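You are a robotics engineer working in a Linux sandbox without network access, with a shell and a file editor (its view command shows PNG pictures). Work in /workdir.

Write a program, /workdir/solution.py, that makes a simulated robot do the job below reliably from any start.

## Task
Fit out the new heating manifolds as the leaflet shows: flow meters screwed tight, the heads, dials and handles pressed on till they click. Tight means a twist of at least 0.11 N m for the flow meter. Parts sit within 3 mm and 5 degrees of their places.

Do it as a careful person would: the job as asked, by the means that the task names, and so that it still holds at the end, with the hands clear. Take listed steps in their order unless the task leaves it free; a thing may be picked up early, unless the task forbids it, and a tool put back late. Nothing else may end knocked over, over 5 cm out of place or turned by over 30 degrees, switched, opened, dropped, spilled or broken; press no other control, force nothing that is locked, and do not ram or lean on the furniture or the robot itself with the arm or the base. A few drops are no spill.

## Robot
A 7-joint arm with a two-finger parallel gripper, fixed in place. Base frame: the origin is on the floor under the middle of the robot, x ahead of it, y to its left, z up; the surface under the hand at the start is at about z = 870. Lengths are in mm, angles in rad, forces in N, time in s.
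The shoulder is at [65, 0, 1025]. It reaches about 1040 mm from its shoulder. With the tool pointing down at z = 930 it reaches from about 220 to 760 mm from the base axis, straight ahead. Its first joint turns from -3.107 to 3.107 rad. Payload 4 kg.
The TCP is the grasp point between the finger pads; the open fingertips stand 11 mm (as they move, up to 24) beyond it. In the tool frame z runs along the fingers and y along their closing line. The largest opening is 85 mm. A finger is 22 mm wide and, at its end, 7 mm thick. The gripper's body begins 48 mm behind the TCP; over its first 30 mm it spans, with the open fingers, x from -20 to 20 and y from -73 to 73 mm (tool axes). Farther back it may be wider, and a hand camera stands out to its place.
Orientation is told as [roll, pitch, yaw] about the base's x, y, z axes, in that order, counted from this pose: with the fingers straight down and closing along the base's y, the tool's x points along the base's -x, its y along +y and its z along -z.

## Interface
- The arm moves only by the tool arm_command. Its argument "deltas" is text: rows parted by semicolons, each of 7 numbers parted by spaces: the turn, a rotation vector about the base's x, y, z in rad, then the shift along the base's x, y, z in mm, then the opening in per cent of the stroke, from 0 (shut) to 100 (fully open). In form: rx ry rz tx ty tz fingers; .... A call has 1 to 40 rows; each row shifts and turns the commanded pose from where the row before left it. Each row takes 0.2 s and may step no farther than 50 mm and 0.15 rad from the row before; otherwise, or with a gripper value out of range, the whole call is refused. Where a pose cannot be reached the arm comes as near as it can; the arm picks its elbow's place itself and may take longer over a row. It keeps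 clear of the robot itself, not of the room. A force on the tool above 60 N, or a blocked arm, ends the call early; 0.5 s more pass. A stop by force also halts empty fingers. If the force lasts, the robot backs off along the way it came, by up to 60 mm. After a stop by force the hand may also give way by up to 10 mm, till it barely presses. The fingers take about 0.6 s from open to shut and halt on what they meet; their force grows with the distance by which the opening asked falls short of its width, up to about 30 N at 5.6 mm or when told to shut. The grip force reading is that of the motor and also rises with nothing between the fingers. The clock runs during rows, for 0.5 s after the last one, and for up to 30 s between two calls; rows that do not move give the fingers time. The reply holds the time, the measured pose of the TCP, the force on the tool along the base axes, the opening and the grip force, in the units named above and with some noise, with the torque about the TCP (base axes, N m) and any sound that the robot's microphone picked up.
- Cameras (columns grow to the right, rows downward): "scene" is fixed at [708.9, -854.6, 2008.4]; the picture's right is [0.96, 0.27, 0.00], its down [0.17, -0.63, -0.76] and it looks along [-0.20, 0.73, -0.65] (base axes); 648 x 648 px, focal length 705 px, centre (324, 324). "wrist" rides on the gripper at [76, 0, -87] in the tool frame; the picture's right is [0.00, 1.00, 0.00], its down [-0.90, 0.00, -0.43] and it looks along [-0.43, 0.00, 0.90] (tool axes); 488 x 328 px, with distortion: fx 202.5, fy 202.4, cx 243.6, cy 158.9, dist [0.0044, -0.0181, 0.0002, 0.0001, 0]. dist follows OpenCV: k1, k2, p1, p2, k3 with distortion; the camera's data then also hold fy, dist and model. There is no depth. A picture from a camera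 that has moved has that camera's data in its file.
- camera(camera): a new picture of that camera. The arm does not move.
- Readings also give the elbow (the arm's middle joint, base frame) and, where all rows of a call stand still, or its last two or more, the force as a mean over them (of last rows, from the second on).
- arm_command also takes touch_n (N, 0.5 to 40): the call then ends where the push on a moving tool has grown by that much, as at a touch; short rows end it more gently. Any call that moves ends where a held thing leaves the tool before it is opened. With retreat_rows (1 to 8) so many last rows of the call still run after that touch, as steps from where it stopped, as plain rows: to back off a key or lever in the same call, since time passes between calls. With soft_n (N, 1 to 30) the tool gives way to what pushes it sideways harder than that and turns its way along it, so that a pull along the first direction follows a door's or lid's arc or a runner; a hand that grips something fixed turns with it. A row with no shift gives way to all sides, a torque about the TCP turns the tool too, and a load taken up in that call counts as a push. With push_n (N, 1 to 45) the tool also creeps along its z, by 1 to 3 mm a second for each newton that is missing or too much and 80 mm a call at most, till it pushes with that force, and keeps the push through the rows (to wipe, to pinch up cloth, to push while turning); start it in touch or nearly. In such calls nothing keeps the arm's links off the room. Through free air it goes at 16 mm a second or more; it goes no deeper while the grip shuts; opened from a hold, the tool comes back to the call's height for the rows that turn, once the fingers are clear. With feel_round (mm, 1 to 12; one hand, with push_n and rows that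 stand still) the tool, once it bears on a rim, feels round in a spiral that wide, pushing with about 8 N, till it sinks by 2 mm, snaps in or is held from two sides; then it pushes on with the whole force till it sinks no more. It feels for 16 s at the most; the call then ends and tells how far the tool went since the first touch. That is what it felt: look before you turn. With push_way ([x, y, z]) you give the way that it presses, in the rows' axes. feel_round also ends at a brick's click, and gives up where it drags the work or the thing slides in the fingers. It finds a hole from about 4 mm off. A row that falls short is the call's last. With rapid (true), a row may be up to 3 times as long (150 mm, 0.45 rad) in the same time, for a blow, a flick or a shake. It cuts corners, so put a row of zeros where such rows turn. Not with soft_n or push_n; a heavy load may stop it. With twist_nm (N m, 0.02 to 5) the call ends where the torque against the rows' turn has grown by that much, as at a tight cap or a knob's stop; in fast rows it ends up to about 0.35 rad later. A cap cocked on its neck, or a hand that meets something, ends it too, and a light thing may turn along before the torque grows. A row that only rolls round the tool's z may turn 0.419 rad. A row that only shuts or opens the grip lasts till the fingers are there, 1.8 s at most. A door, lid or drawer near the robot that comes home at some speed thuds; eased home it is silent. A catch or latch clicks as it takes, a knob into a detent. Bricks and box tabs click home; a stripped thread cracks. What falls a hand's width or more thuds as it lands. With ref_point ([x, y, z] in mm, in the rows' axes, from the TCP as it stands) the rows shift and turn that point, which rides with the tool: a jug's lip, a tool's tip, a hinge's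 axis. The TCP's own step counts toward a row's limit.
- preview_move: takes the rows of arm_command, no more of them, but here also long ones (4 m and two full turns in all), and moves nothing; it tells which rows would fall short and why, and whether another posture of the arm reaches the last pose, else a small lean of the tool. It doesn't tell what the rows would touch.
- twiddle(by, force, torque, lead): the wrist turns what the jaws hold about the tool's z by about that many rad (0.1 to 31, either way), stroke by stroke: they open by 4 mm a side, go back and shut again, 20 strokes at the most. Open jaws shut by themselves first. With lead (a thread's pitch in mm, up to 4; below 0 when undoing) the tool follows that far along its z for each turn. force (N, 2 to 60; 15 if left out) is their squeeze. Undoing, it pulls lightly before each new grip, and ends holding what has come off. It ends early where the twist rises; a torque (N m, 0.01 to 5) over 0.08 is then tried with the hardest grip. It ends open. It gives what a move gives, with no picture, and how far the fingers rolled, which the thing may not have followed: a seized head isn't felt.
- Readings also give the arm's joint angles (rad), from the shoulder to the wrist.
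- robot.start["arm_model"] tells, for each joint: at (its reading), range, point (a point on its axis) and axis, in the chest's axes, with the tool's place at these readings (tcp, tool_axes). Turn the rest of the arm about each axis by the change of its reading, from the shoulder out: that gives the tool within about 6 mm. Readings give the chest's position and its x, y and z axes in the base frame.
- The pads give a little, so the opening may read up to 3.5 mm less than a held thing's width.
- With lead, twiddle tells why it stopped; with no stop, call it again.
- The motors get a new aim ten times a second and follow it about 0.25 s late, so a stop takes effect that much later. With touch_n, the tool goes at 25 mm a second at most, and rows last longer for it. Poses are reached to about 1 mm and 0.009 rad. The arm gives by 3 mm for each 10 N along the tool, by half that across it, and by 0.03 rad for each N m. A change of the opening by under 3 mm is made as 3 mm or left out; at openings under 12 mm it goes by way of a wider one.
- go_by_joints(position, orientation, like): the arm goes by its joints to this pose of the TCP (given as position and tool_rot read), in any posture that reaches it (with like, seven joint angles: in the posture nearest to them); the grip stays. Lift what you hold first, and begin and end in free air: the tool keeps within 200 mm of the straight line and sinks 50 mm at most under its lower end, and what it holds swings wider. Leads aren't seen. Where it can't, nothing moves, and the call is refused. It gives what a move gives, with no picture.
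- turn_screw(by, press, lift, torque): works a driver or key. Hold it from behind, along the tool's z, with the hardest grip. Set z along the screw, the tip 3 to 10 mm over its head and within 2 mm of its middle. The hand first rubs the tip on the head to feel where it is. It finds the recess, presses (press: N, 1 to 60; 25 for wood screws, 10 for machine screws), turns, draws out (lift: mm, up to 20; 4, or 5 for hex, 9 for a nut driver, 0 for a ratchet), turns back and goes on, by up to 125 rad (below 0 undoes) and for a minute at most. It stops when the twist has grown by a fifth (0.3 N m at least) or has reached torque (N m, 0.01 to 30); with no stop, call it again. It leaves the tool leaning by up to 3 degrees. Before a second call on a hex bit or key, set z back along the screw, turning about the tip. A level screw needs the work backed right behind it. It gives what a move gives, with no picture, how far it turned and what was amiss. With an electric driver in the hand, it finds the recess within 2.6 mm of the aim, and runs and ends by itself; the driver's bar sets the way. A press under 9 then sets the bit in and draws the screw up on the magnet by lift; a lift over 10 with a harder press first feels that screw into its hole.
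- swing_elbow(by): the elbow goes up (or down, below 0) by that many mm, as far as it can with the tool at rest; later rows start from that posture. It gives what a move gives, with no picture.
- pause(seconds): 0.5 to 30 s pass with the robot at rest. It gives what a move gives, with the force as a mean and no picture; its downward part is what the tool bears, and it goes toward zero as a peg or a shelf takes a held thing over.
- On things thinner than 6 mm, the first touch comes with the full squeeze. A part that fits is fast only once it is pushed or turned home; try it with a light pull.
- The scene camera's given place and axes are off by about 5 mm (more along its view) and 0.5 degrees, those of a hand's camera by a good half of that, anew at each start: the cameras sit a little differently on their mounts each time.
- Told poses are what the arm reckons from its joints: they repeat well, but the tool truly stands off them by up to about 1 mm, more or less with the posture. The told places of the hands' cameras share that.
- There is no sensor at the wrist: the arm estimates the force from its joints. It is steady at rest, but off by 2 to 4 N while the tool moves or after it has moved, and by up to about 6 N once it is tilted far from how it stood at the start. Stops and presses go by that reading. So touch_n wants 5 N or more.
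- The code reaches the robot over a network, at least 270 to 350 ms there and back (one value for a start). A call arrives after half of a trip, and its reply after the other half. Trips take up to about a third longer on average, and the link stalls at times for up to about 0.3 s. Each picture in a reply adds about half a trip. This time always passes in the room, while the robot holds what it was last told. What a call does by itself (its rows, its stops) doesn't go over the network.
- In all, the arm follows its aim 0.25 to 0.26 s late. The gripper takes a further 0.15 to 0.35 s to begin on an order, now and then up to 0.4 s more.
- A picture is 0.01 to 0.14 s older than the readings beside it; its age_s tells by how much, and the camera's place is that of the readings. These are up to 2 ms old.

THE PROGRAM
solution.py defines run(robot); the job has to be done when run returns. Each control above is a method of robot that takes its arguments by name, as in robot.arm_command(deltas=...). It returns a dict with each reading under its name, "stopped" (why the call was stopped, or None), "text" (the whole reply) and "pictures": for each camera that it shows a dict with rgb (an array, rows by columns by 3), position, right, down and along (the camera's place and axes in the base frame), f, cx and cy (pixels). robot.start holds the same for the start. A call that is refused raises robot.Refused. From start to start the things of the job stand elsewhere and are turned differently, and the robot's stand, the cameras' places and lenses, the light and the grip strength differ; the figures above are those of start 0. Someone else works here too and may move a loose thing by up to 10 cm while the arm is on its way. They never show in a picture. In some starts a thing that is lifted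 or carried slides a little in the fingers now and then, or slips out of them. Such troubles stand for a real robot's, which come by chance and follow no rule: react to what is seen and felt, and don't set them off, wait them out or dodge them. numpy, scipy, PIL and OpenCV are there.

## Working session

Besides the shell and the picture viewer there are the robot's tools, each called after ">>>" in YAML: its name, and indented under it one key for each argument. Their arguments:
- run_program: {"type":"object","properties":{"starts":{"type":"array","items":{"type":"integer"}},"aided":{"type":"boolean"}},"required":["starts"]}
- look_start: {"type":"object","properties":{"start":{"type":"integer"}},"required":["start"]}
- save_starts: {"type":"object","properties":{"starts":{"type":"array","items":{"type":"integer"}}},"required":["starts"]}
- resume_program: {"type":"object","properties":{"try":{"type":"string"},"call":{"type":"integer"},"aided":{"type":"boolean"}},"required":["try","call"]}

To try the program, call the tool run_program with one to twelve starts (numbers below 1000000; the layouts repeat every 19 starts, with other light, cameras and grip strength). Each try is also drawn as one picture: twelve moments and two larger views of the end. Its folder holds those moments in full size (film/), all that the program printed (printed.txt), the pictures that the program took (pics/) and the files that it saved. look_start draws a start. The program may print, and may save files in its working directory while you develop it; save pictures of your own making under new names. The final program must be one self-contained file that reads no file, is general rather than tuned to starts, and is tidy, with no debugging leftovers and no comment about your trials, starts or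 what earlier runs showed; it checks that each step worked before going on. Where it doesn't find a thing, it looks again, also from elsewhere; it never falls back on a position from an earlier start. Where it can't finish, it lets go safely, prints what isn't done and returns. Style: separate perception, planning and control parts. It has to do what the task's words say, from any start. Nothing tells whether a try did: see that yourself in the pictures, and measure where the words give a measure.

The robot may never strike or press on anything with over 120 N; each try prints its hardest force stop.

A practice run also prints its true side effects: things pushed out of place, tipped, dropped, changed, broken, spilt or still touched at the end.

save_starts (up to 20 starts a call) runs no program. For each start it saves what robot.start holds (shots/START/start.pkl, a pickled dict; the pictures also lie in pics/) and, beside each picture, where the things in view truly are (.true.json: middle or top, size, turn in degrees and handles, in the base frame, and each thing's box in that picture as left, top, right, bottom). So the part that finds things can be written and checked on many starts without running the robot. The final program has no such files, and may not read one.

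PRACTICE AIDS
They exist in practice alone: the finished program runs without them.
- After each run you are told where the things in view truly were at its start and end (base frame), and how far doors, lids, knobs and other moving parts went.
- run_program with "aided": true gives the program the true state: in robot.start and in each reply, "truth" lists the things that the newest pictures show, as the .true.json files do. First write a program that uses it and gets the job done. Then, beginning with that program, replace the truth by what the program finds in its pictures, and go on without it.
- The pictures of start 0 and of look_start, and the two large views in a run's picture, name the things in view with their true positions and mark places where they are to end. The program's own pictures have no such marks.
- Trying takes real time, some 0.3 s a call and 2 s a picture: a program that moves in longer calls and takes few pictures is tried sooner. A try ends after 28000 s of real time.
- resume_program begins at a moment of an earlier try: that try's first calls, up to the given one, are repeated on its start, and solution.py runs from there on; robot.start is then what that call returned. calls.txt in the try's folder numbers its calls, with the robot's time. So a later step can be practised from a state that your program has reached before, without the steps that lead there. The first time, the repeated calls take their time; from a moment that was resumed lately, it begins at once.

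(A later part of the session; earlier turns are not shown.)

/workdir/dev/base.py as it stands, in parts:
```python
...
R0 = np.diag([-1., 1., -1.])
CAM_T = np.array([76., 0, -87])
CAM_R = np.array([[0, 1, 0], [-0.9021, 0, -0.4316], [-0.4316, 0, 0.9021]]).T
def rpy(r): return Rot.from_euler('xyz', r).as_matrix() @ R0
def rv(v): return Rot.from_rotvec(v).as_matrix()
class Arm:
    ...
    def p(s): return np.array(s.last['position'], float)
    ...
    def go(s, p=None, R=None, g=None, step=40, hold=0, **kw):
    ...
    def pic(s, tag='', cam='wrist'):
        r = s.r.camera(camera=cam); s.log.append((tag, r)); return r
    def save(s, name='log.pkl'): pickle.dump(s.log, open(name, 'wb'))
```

```bash
cd /workdir && ls runs/003_start1 runs/003_start1/pics && cat runs/003_start1/calls.txt | cut -c1-200 | head -50
```

```text
runs/003_start1:
calls.txt
film
film.png
log.pkl
pics
printed.txt
solution.py

runs/003_start1/pics:
000_scene.json
000_scene.png
000_wrist.json
000_wrist.png
004_wrist.json
004_wrist.png
006_wrist.json
006_wrist.png
008_wrist.json
008_wrist.png
011_wrist.json
011_wrist.png
013_wrist.json
013_wrist.png
016_wrist.json
016_wrist.png
018_wrist.json
018_wrist.png
020_wrist.json
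020_wrist.png
023_wrist.json
023_wrist.png
028_wrist.json
028_wrist.png
030_wrist.json
030_wrist.png
033_wrist.json
033_wrist.png
035_wrist.json
035_wrist.png
037_wrist.json
037_wrist.png
040_wrist.json
040_wrist.png
042_wrist.json
042_wrist.png
044_wrist.json
044_wrist.png
047_wrist.json
047_wrist.png
1 2.4 s arm_command
2 5.2 s arm_command
3 5.5 s camera
4 6.8 s arm_command
5 7.2 s camera
6 9.8 s arm_command
7 10.2 s camera
8 11.7 s arm_command
9 12.1 s camera
10 13.8 s arm_command
11 14.2 s camera
12 15.5 s arm_command
13 15.9 s camera
14 17.9 s arm_command
15 18.2 s camera
16 19.7 s arm_command
17 20.0 s camera
18 22.7 s arm_command
19 23.1 s camera
20 26.8 s arm_command
21 29.4 s arm_command
22 31.4 s arm_command
23 31.8 s camera
24 33.0 s arm_command
25 33.4 s camera
26 35.0 s arm_command
27 35.4 s camera
28 36.8 s arm_command
29 37.1 s camera
30 38.6 s arm_command
31 38.9 s camera
32 41.0 s arm_command
33 41.4 s camera
34 42.8 s arm_command
35 43.2 s camera
36 44.8 s arm_command
37 45.2 s camera
38 46.9 s arm_command
39 47.3 s camera
```

View /workdir/runs/003_start1/film.png

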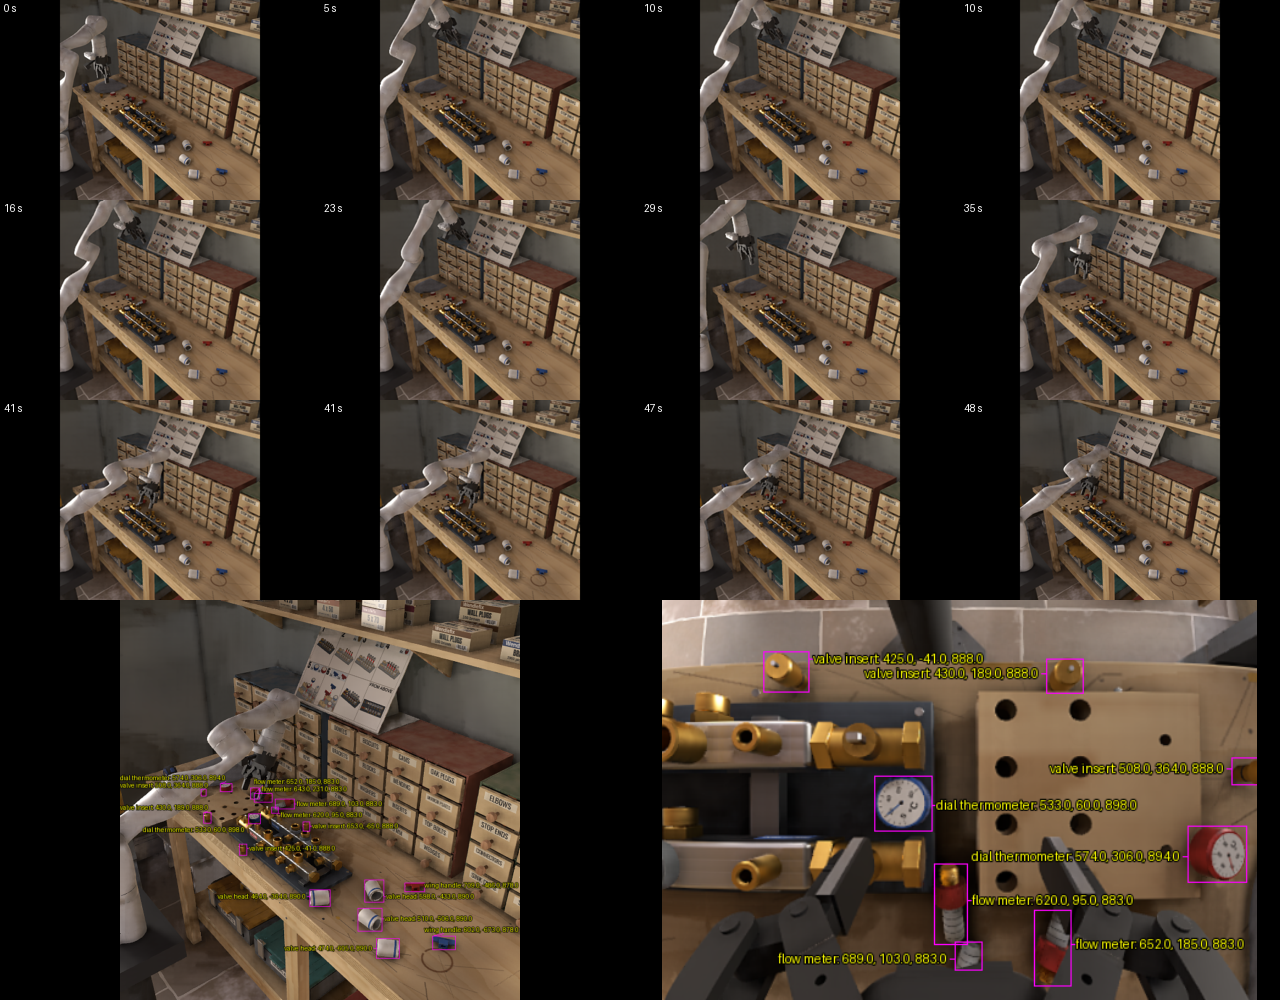

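```bash
cd /workdir && cat > dev/mont.py <<'EOF'
import cv2, sys, numpy as np
def mont(ims, cols, out, scale=1):
    ims=[cv2.resize(i,None,fx=scale,fy=scale,interpolation=cv2.INTER_CUBIC) if scale!=1 else i for i in ims]
    h=max(i.shape[0] for i in ims); w=max(i.shape[1] for i in ims)
    rows=(len(ims)+cols-1)//cols
    M=np.zeros((rows*h,cols*w,3),np.uint8)
    for k,i in enumerate(ims): M[k//cols*h:k//cols*h+i.shape[0],k%cols*w:k%cols*w+i.shape[1]]=i
    cv2.imwrite(out,M)
if __name__=='__main__':
    mont([cv2.imread(f) for f in sys.argv[4:]],int(sys.argv[2]),sys.argv[1],float(sys.argv[3]))
EOF
python3 -c "
import sys; sys.path.insert(0,'dev')
from mont import *
P='runs/003_start1/pics/%03d_wrist.png'
mont([cv2.imread(P%i)[::-1,::-1][90:] for i in (6,8,11,13,16,18,20,23)],2,'dev/a.png',1.6)
mont([cv2.imread(P%i) for i in (28,30,33,35,40,42,44,47)],2,'dev/b.png',1.5)
"
```

```text
(no output)
```

View /workdir/dev/a.png

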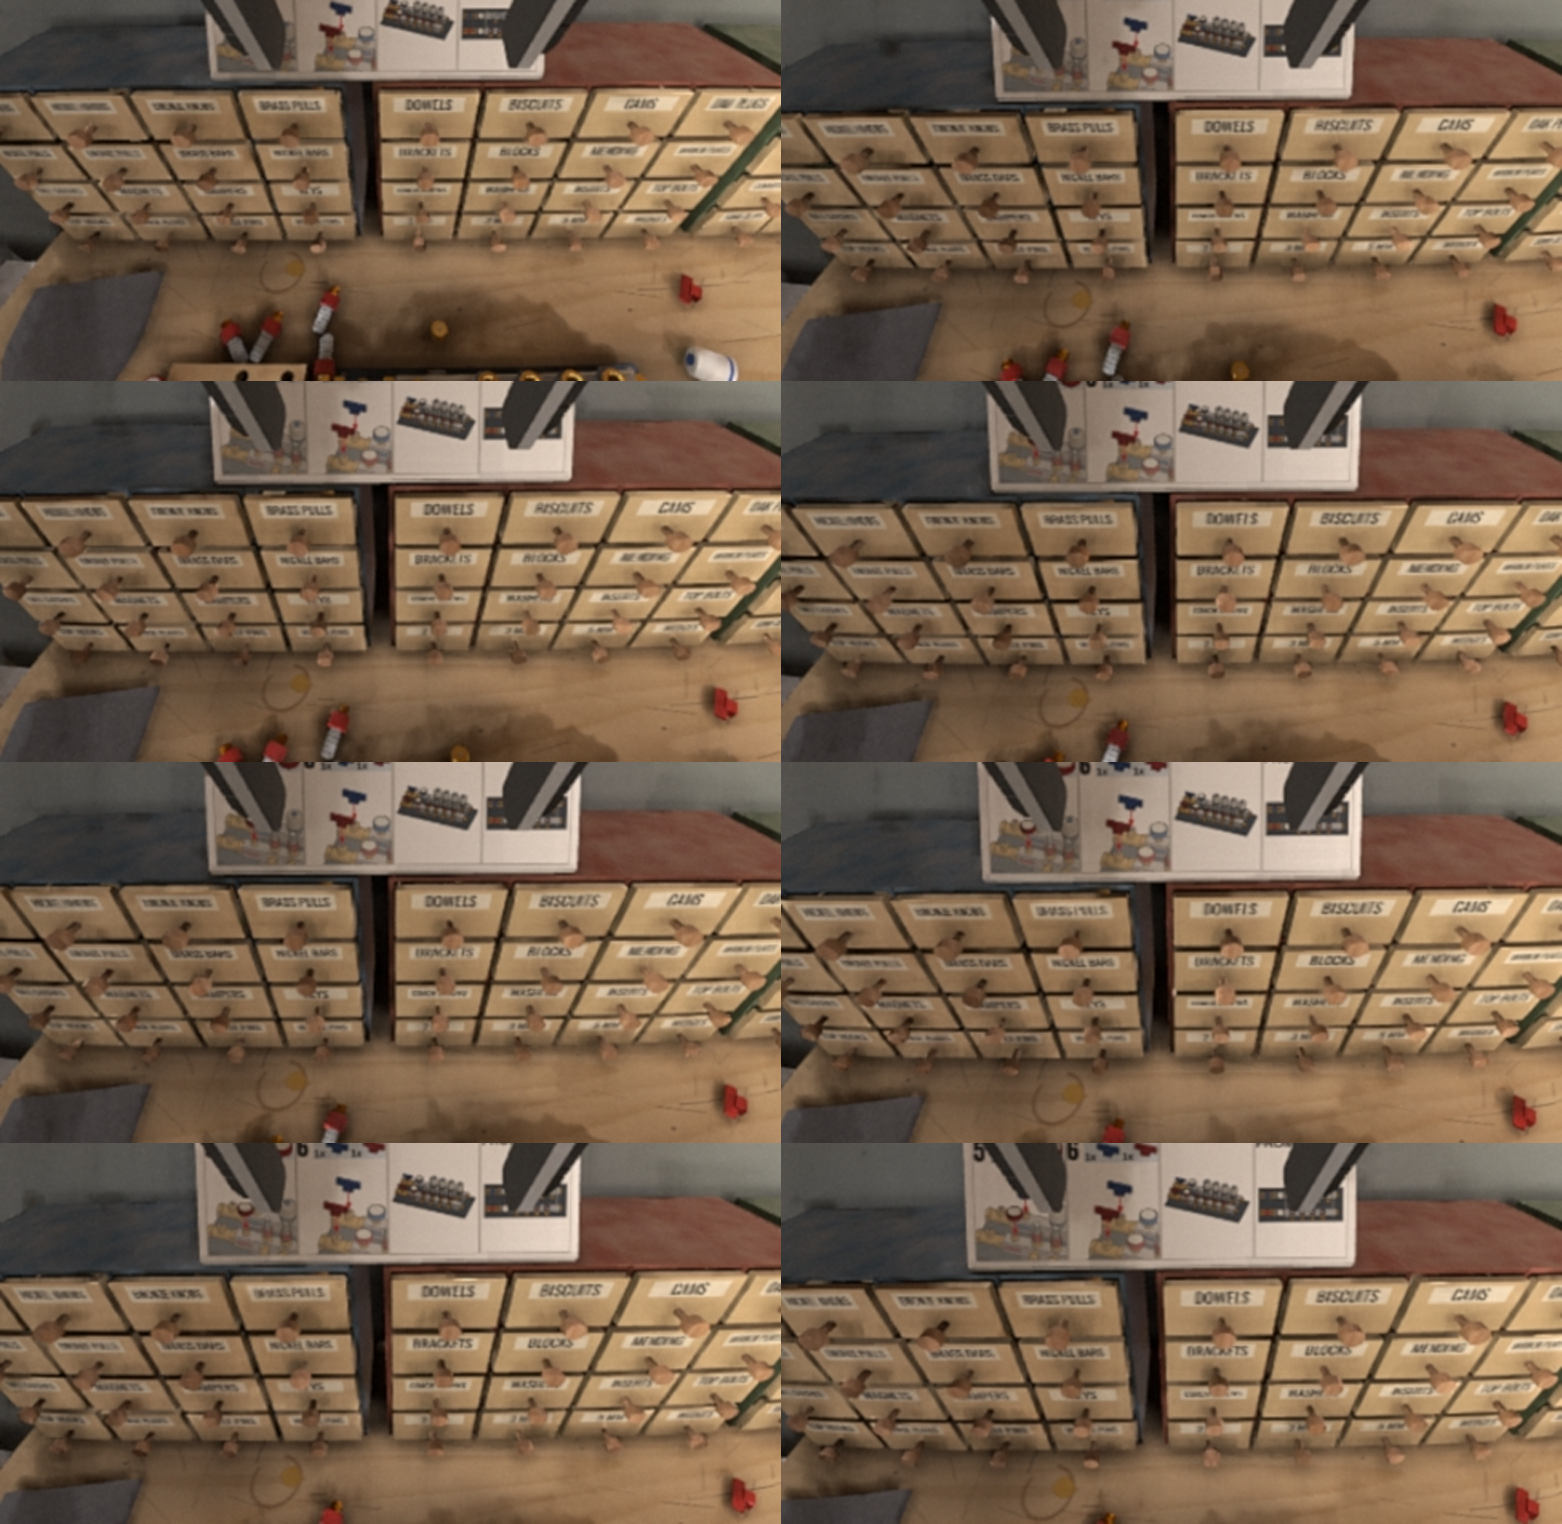

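View /workdir/dev/b.png

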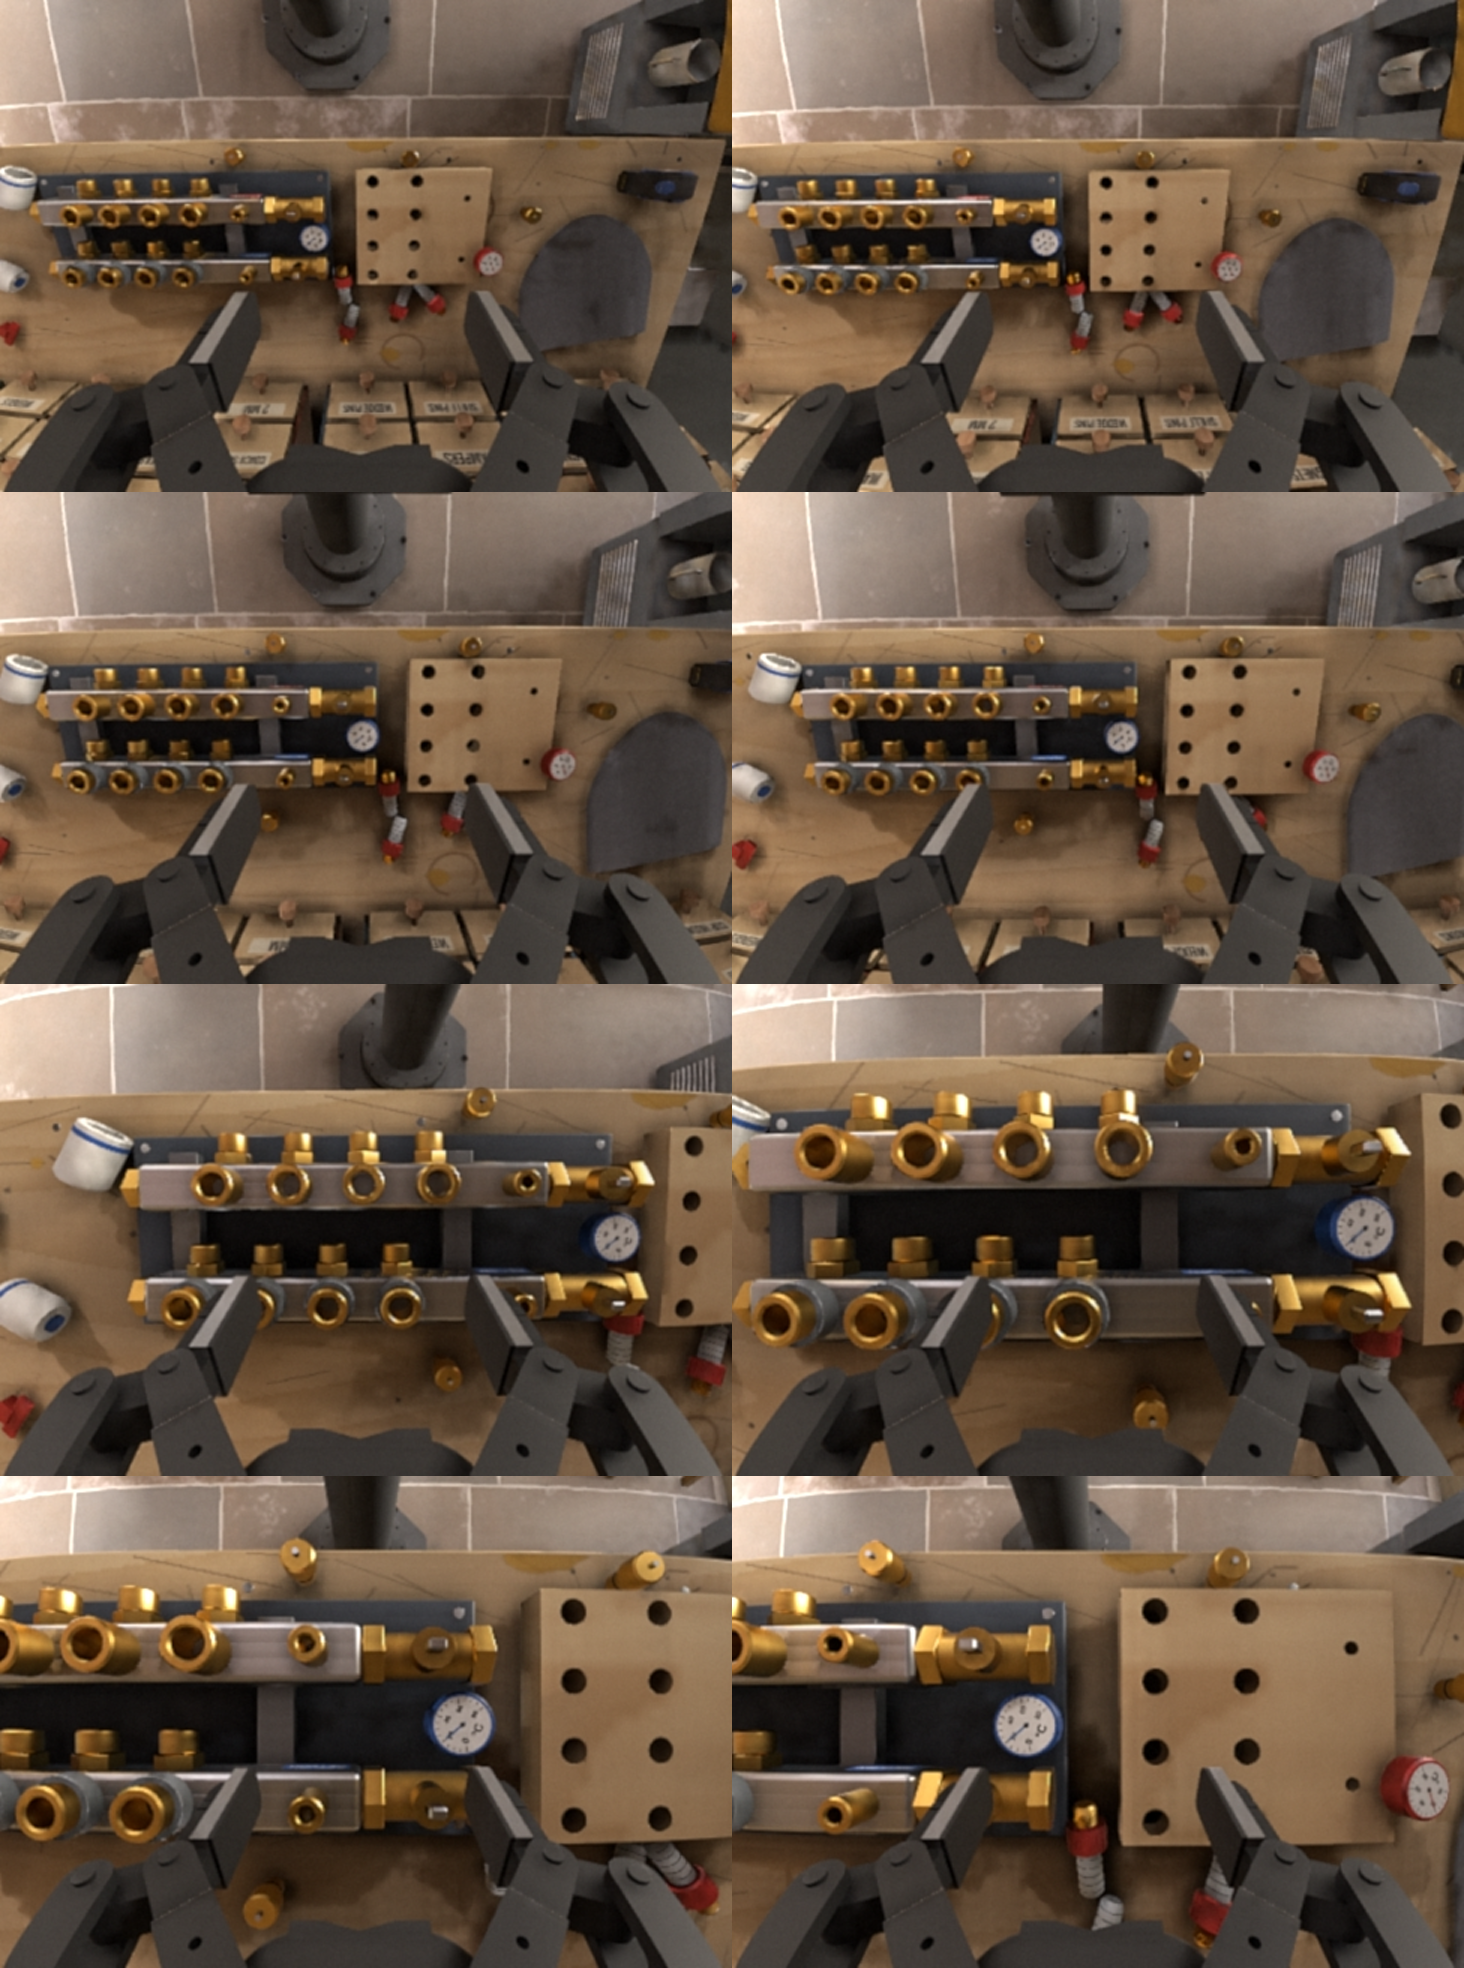

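```bash
cd /workdir && cat >> dev/base.py <<'EOF'

def skew(a): return np.array([[0, -a[2], a[1]], [a[2], 0, -a[0]], [-a[1], a[0], 0]])
class Kin:
    def __init__(s, start):
        m = start['arm_model']; C = np.array(start['chest axes']).T; c = np.array(start['chest position'])
        s.at = np.array(m['at']); s.rng = np.array(m['range'])
        s.pt = np.array(m['point']) @ C.T + c; s.ax = np.array(m['axis']) @ C.T
        s.ax /= np.linalg.norm(s.ax, axis=1)[:, None]
        s.tcp = C @ m['tcp'] + c; s.R = Rot.from_matrix(C @ np.array(m['tool_axes']).T).as_matrix()
    def fk(s, q):
        R = np.eye(3); t = np.zeros(3); P = []; A = []
        for i in range(7):
            P.append(R @ s.pt[i] + t); A.append(R @ s.ax[i])
            Ri = rv(s.ax[i] * (q[i] - s.at[i])); t = t + R @ (s.pt[i] - Ri @ s.pt[i]); R = R @ Ri
        return R @ s.tcp + t, R @ s.R, np.array(P), np.array(A)
    def ik(s, p, R, q):
        q = np.array(q, float)
        for it in range(100):
            x, Q, P, A = s.fk(q)
            e = np.r_[(p - x) / 300, Rot.from_matrix(R @ Q.T).as_rotvec()]
            if np.abs(e).max() < 1e-4: return q
            J = np.vstack([np.cross(A, x - P).T / 300, A.T]); J[:, 2] *= 0.2
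            d = J.T @ np.linalg.solve(J @ J.T + 1e-3 * np.eye(6), e); d[2] *= 0.2
            q = np.clip(q + d * min(1, 0.4 / np.abs(d).max()), s.rng[:, 0] + .05, s.rng[:, 1] - .05)
    def best(s, p, R):
        out = []
        for q5 in (0, 1.2, -1.2):
          for q6 in (1.2, -1):
            for q7 in (-2, 0, 2):
                q = s.ik(p, R, [np.arctan2(p[1], p[0] - 60), .4, 0, 1.5, q5, q6, q7])
                if q is not None: out.append((abs(q[2]) + .3 * abs(q[4]) + .1 * abs(q[6]), list(q)))
        return min(out)[1] if out else None
def jgo(a, k, p, R):
    q = k.best(np.array(p, float), R)
    if q is None: print('no ik', p); return False
    try:
        a.last = a.r.go_by_joints(position=[float(x) for x in p], orientation=Rot.from_matrix(R @ R0.T).as_euler('xyz').tolist(), like=[float(x) for x in q])
    except a.r.Refused as e:
        print('refused', e); return False
    print(np.round(q, 2), a.last['joint angles'], a.last['time'], np.round(a.p - p, 1), np.round(k.fk(a.last['joint angles'])[0] - a.p, 1), a.last['stopped'])
    return True
def jlook(a, k, target, dist, R):
    return jgo(a, k, np.array(target) - dist * (R @ CAM_R[:, 2]) - R @ CAM_T, R)
EOF
cat dev/base.py > solution.py; cat >> solution.py <<'EOF'
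def run(robot):
    a = Arm(robot); k = Kin(robot.start)
    jgo(a, k, [450, 0, 1150], rpy([0,0,0])); print(a.last['text'])
    a.pic('s', 'scene')
    jgo(a, k, [500, 0, 1250], rpy([0,-0.8,0]))
    R = rpy([0, -1.5, 0])
    jlook(a, k, [900, 0, 1340], 330, R); a.pic('leaf'); a.pic('s', 'scene')
    for z, ys in ((1390, (150, 50, -50, -150)), (1270, (-150, -50, 50, 150))):
        for y in ys:
            if jlook(a, k, [895 + (z-1330)*0.5, y, z], 190, R): a.pic('leaf')
            if a.last['stopped']: return
    a.pic('s', 'scene')
    a.save()
EOF
```

```text
(no output)
```

>>> run_program:
  starts: [1]

```text
start 1: the program ran to its end; ended at 66 s after 21 calls; force stops 0; side effects: none; picture: runs/004_start1/film.png
truly, at the start (base frame, mm): valve insert middle [430.0, 189.0, 888.0], turned 83.0 degrees; valve insert middle [653.0, -65.0, 888.0], turned -166.0 degrees; valve insert middle [425.0, -41.0, 888.0], turned 156.0 degrees; valve insert middle [508.0, 364.0, 888.0], turned -81.0 degrees; flow meter middle [689.0, 103.0, 883.0], turned 162.0 degrees; valve head middle [598.0, -433.0, 890.0], turned -116.0 degrees; flow meter middle [643.0, 231.0, 883.0], turned -140.0 degrees; valve head middle [474.0, -605.0, 890.0], turned -48.0 degrees; flow meter middle [620.0, 95.0, 883.0], turned 82.0 degrees; valve head middle [464.0, -364.0, 890.0], turned 149.0 degrees; flow meter middle [652.0, 185.0, 883.0], turned 159.0 degrees; valve head middle [510.0, -506.0, 890.0], turned -88.0 degrees; dial thermometer middle [574.0, 306.0, 894.0], turned -128.0 degrees; wing handle middle [709.0, -486.0, 878.0], turned 141.0 degrees; dial thermometer middle [533.0, 60.0, 898.0], turned 160.0 degrees; wing handle middle [602.0, -673.0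, 878.0], turned 124.0 degrees
truly, at the end (base frame, mm): valve insert middle [430.0, 189.0, 888.0], turned 83.0 degrees; valve insert middle [653.0, -65.0, 888.0], turned -166.0 degrees; valve insert middle [425.0, -41.0, 888.0], turned 156.0 degrees; valve insert middle [508.0, 364.0, 888.0], turned -81.0 degrees; flow meter middle [689.0, 103.0, 883.0], turned 162.0 degrees; valve head middle [598.0, -433.0, 890.0], turned -116.0 degrees; flow meter middle [643.0, 231.0, 883.0], turned -140.0 degrees; valve head middle [474.0, -605.0, 890.0], turned -48.0 degrees; flow meter middle [620.0, 95.0, 883.0], turned 82.0 degrees; valve head middle [464.0, -364.0, 890.0], turned 149.0 degrees; flow meter middle [652.0, 185.0, 883.0], turned 159.0 degrees; valve head middle [510.0, -506.0, 890.0], turned -88.0 degrees; dial thermometer middle [574.0, 306.0, 894.0], turned -128.0 degrees; wing handle middle [709.0, -486.0, 878.0], turned 141.0 degrees; dial thermometer middle [533.0, 60.0, 898.0], turned 160.0 degrees; wing handle middle [602.0, -673.0, 878.0], turned 124.0 degrees
no ik [450, 0, 1150]
time: 0.0
position: [375.1, 31.3, 1184.8]
tool_rot: [-0.002, 0.0, -0.002]
ft_force: [0.0, 0.0, 0.0]
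torque: [0.0, 0.0, 0.0]
grip_width: 85.1
finger_force: 0.0
joint angles: [1.941, -0.396, 1.272, 1.426, 0.391, 1.819, 2.55]
elbow: [126.1, -143.1, 1415.0]
chest position: [0.1, 0.1, 1024.7]
chest axes: [[1.0, -0.0004, 0.0], [0.0004, 1.0, 0.0], [0.0, 0.0, 1.0]]
refused it found no way there; nothing moved
no ik [ 685.13585796    0.         1288.64223626]
[ 0.31  0.44 -0.    1.1   1.27  0.32  1.87] [0.316, 0.443, 0.021, 1.107, 1.258, 0.309, 1.868] 8.1 [ 0.2 -0.5 -0.4] [ 0.   0.1 -0.6] None
[ 0.1   0.39 -0.    1.19  1.    0.12  2.13] [0.099, 0.389, -0.005, 1.187, 1.011, 0.122, 2.129] 10.5 [-0.7 -0.2  0.4] [ 0.4 -0.5  0.1] None
[-0.11  0.39 -0.01  1.19 -1.03  0.12 -2.1 ] [-0.087, 0.389, 0.035, 1.187, -1.072, 0.14, -2.08] 24.3 [ 0.   0.7 -0.5] [-0.1 -0.3  0.4] None
[-0.31  0.44  0.    1.11 -1.28  0.32 -1.85] [-0.309, 0.443, -0.003, 1.101, -1.246, 0.319, -1.887] 26.6 [ 0.1  0.  -0.2] [-0.2  0.1  0.8] None
[-0.36  0.37 -0.01  1.62  0.84 -0.48  2.39] [-0.34, 0.365, 0.016, 1.616, 0.846, -0.483, 2.372] 40.6 [0.  0.  0.4] [ 0.4  0.3 -0.8] None
[-0.11  0.31  0.02  1.69  0.35 -0.39  2.82] [-0.042, 0.312, 0.105, 1.702, 0.361, -0.405, 2.782] 43.6 [ 0.   0.3 -0.2] [-0.5 -0.4  0.8] None
[ 0.13  0.31  0.02  1.7  -0.31 -0.38 -2.87] [0.075, 0.316, -0.052, 1.695, -0.328, -0.393, -2.829] 61.5 [-0.2 -0.3  0.1] [ 0.3 -0.9  0.2] None
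[ 0.34  0.37 -0.01  1.62 -0.83 -0.48 -2.39] [0.316, 0.365, -0.038, 1.621, -0.817, -0.487, -2.396] 64.7 [-0.1 -0.1 -0.6] [ 0.1 -0.7  1.1] None
```

```bash
cd /workdir && python3 -c "
import sys,pickle; sys.path.insert(0,'dev')
from mont import *
L=pickle.load(open('runs/004_start1/log.pkl','rb'))
ims=[r['pictures']['wrist']['rgb'][::-1,::-1,::-1] for t,r in L if t=='leaf']
print(len(ims))
mont([ims[i] for i in (0,1,3,4,6,8)],2,'dev/a.png',1.8)
"
```

```text
9
```

View /workdir/dev/a.png

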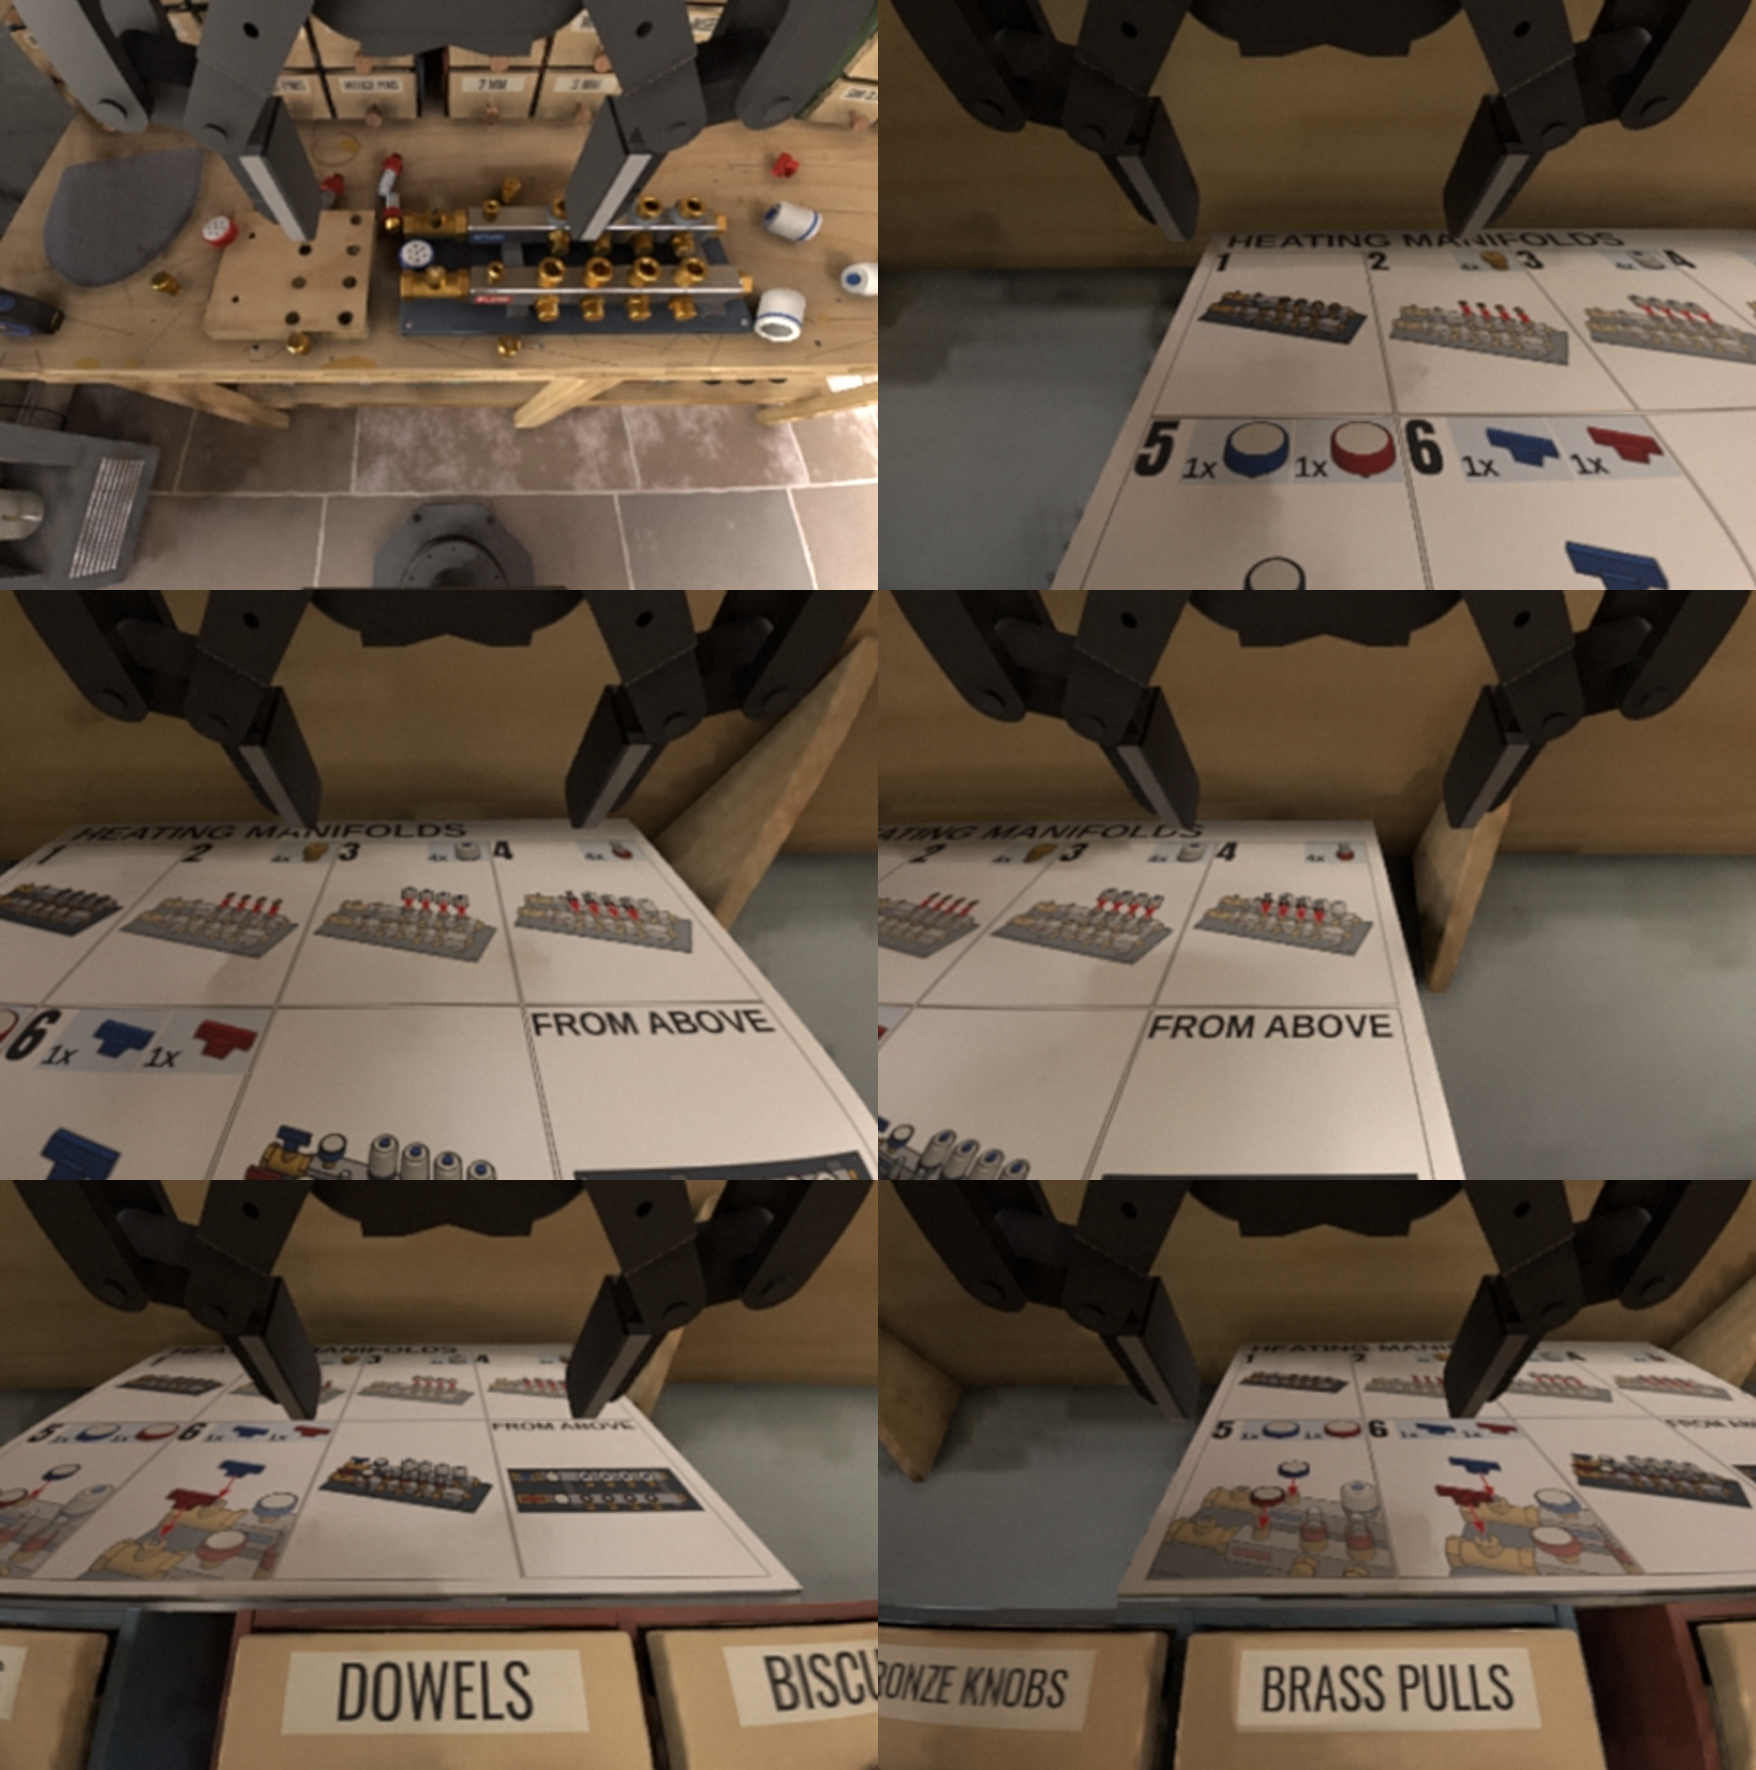

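```bash
cd /workdir
cat dev/base.py > solution.py; cat >> solution.py <<'EOF'
def camR(yaw, tilt):
    """camera looks down, leaning by tilt towards the fingers' side"""
    return rv([0,0,yaw]) @ rpy([0, 0.446 - tilt, 0])
def run(robot):
    a = Arm(robot); k = Kin(robot.start)
    jgo(a, k, [450, 100, 1150], rpy([0,0,1.6]))
    def shot(tag, t, d, yaw, tilt):
        R = camR(yaw, tilt)
        p = np.array(t) - d * (R @ CAM_R[:, 2]) - R @ CAM_T
        q = k.ik(p, R, a.last['joint angles'])
        a.go(p, R)
        if a.last['stopped'] or np.linalg.norm(a.p - p) > 3: print(tag, a.last['text'])
        a.pic(tag); a.log[-1][1]['arm'] = a.last
    for y in (200, 50, -50, -150, -250):
        shot('man', [530, y, 950], 190, 1.6, 0)
    for y in (-250, -150, -50, 50, 200):
        shot('man', [530, y, 950], 190, 1.2, 0.6)
    for y in (200, 50, -50, -150, -250):
        shot('man', [530, y, 950], 190, 3.14, 0)
    for y in (-250, -150, -50, 50, 200):
        shot('man', [530, y, 950], 190, 3.14, 0.5)
    for y in (200, 50, -50, -150, -250):
        shot('man', [530, y, 950], 190, 4.7, 0.3)
    T = [t for t in robot.start['truth'] if 'yaw' in t]
    for c in ([508,364,888],[574,306,894],[689,103,883],[643,231,883],[510,-506,890],[598,-433,890],[602,-673,878],[709,-486,878]):
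        for yaw, tilt in ((3.14,0.1),(2.0,0.7),(4.2,0.7)):
            if c[0] > 660 and yaw == 3.14: yaw = 2.2
            a.go(a.p + [0,0,60])
            p0 = a.p.copy(); p0[:2] = c[:2]; p0[2] = 1030
            a.go(p0, camR(yaw, tilt))
            shot('part', c, 165, yaw, tilt)
    a.save()
EOF
```

```text
(no output)
```

>>> run_program:
  starts: [1]
  aided: true

```text
start 1: the program ran to its end; ended at 226 s after 147 calls; force stops 0; side effects: none; picture: runs/005_start1/film.png
truly, at the start (base frame, mm): valve insert middle [430.0, 189.0, 888.0], turned 83.0 degrees; valve insert middle [653.0, -65.0, 888.0], turned -166.0 degrees; valve insert middle [425.0, -41.0, 888.0], turned 156.0 degrees; valve insert middle [508.0, 364.0, 888.0], turned -81.0 degrees; flow meter middle [689.0, 103.0, 883.0], turned 162.0 degrees; valve head middle [598.0, -433.0, 890.0], turned -116.0 degrees; flow meter middle [643.0, 231.0, 883.0], turned -140.0 degrees; valve head middle [474.0, -605.0, 890.0], turned -48.0 degrees; flow meter middle [620.0, 95.0, 883.0], turned 82.0 degrees; valve head middle [464.0, -364.0, 890.0], turned 149.0 degrees; flow meter middle [652.0, 185.0, 883.0], turned 159.0 degrees; valve head middle [510.0, -506.0, 890.0], turned -88.0 degrees; dial thermometer middle [574.0, 306.0, 894.0], turned -128.0 degrees; wing handle middle [709.0, -486.0, 878.0], turned 141.0 degrees; dial thermometer middle [533.0, 60.0, 898.0], turned 160.0 degrees; wing handle middle [602.0, -673.0, 878.0], turned 124.0 degrees
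truly, at the end (base frame, mm): valve insert middle [653.0, -65.0, 888.0], turned -166.0 degrees; valve insert middle [425.0, -41.0, 888.0], turned 156.0 degrees; valve insert middle [508.0, 364.0, 888.0], turned -81.0 degrees; flow meter middle [689.0, 103.0, 883.0], turned 162.0 degrees; valve head middle [598.0, -433.0, 890.0], turned -116.0 degrees; valve head middle [474.0, -605.0, 890.0], turned -48.0 degrees; flow meter middle [620.0, 95.0, 883.0], turned 82.0 degrees; valve head middle [464.0, -364.0, 890.0], turned 149.0 degrees; valve head middle [525.0, -442.0, 890.0], turned 178.0 degrees; dial thermometer middle [574.0, 306.0, 894.0], turned -128.0 degrees; wing handle middle [709.0, -486.0, 878.0], turned 141.0 degrees; dial thermometer middle [533.0, 60.0, 898.0], turned 160.0 degrees; wing handle middle [602.0, -673.0, 878.0], turned 124.0 degrees; top bolts drawer middle [896.0, -454.0, 981.0], slid to 0.0 (shut 0.0, open 160.0); mirror plates drawer middle [896.0, -454.0, 1063.0], slid to 0.0 (shut 0.0, open 160.0); worktop bolt middle [913.0, -481.0, 975.0], turned 1.0 degrees
truly, parts that move: top bolts drawer slides from 0 (shut) to 160 (open) mm: 0 at the start, 0 to 0 on the way, 0 at the end; mirror plates drawer slides from 0 (shut) to 160 (open) mm: 0 at the start, 0 to 0 on the way, 0 at the end
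w 1 (row 1: joint 4 at its end (1 is at the shoulder); short by 13.0 mm and 0.017 rad)
joints allow a turn about the tool's z of: [3.316, -2.618]
chest position: [0.1, 0.1, 1024.7]
chest axes: [[1.0, 0.0, 0.0], [0.0, 1.0, 0.0], [0.0, 0.0, 1.0]]
part time: 206.9
position: [576.8, -459.6, 1022.0]
tool_rot: [-0.044, 0.098, 2.758]
ft_force: [0.2, 0.6, -1.3]
torque: [-0.16, 0.03, -0.13]
grip_width: 85.1
finger_force: 0.0
joint angles: [-0.785, 1.145, -1.164, 0.079, 1.058, 1.883, 0.3]
elbow: [323.0, -276.0, 1203.9]
out of reach, approached as far as the arm can: row 1 (row 1: joint 4 at its end (1 is at the shoulder); short by 32.0 mm and 0.105 rad)
joints allow a turn about the tool's z of: [3.316, -2.618]
chest position: [0.1, 0.1, 1024.7]
chest axes: [[1.0, 0.0, 0.0], [0.0, 1.0, 0.0], [0.0, 0.0, 1.0]]
part time: 211.0
position: [574.2, -461.3, 1028.7]
tool_rot: [-0.028, 0.101, 2.791]
ft_force: [1.5, 0.2, -0.3]
torque: [-0.06, 0.35, 0.0]
grip_width: 85.1
finger_force: 0.1
joint angles: [-0.761, 1.145, -1.147, 0.021, 1.07, 1.904, 0.365]
elbow: [330.1, -268.9, 1203.9]
out of reach, approached as far as the arm can: row 1 (row 1: joint 4 at its end (1 is at the shoulder); short by 18.0 mm and 0.122 rad)
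joints allow a turn about the tool's z of: [3.316, -2.618]
chest position: [0.1, 0.1, 1024.7]
chest axes: [[1.0, 0.0, 0.0], [0.0, 1.0, 0.0], [0.0, 0.0, 1.0]]
part time: 221.0
position: [693.1, -463.9, 993.9]
tool_rot: [-0.002, 0.34, 2.192]
ft_force: [-0.2, 0.3, -0.1]
torque: [-0.3, -0.03, 0.12]
grip_width: 85.1
finger_force: 0.0
joint angles: [-0.593, 1.211, -0.843, 0.033, 0.956, 1.59, -0.36]
elbow: [380.9, -226.1, 1177.0]
out of reach, approached as far as the arm can: row 1 (row 1: joint 4 at its end (1 is at the shoulder); short by 13.0 mm and 0.122 rad)
joints allow a turn about the tool's z of: [2.618, -3.316]
chest position: [0.1, 0.1, 1024.7]
chest axes: [[1.0, 0.0, 0.0], [0.0, 1.0, 0.0], [0.0, 0.0, 1.0]]
part time: 225.2
position: [689.0, -462.6, 1000.0]
tool_rot: [0.033, 0.331, 2.33]
ft_force: [0.3, 0.2, -0.7]
torque: [-0.12, 0.04, 0.15]
grip_width: 85.1
finger_force: 0.1
joint angles: [-0.613, 1.192, -0.846, 0.066, 0.941, 1.59, -0.237]
elbow: [373.9, -230.2, 1184.9]
out of reach, approached as far as the arm can: row 1 (row 1: joint 4 at its end (1 is at the shoulder); short by 3.0 mm and 0.07 rad)
joints allow a turn about the tool's z of: [2.793, -3.316]
chest position: [0.1, 0.1, 1024.7]
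chest axes: [[1.0, 0.0, 0.0], [0.0, 1.0, 0.0], [0.0, 0.0, 1.0]]
```

```bash
cd /workdir && cat > dev/v.py <<'EOF'
import sys,pickle; sys.path.insert(0,'/workdir/dev')
from mont import *
from base import *
def proj(p,X):
    X=np.asarray(X,float)-p['position']; z=X@p['along']; x=X@p['right']/z; y=X@p['down']/z
    k1,k2,p1,p2,_=p.get('dist',np.zeros(5)); r=x*x+y*y; g=1+k1*r+k2*r*r
    return np.stack([p['f']*(x*g+2*p1*x*y+p2*(r+2*x*x))+p['cx'],p.get('fy',p['f'])*(y*g+p1*(r+2*y*y)+2*p2*x*y)+p['cy']],-1)
def crop(p,X,h=50,s=4):
    u=proj(p,X); M=np.array([[s,0,s*(h-u[0])],[0,s,s*(h-u[1])]])
    return cv2.warpAffine(np.ascontiguousarray(p['rgb'][...,::-1]),M,(2*h*s,2*h*s),flags=cv2.INTER_CUBIC)
EOF
python3 -c "
import sys; sys.path.insert(0,'dev')
from v import *
L=pickle.load(open('runs/005_start1/log.pkl','rb'))
P=[r['pictures']['wrist'] for t,r in L if t=='part']
C=([508,364,888],[574,306,894],[689,103,883],[643,231,883],[525,-442,890],[598,-433,890],[602,-673,878],[709,-486,878])
mont([crop(P[i],C[i//3],48,3) for i in range(24)],6,'dev/a.png')
P=[r['pictures']['wrist']['rgb'][...,::-1] for t,r in L if t=='man']
mont([P[i] for i in (2,6,8,11,17,22)],2,'dev/b.png',2)
"
```

```text
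(no output)
```

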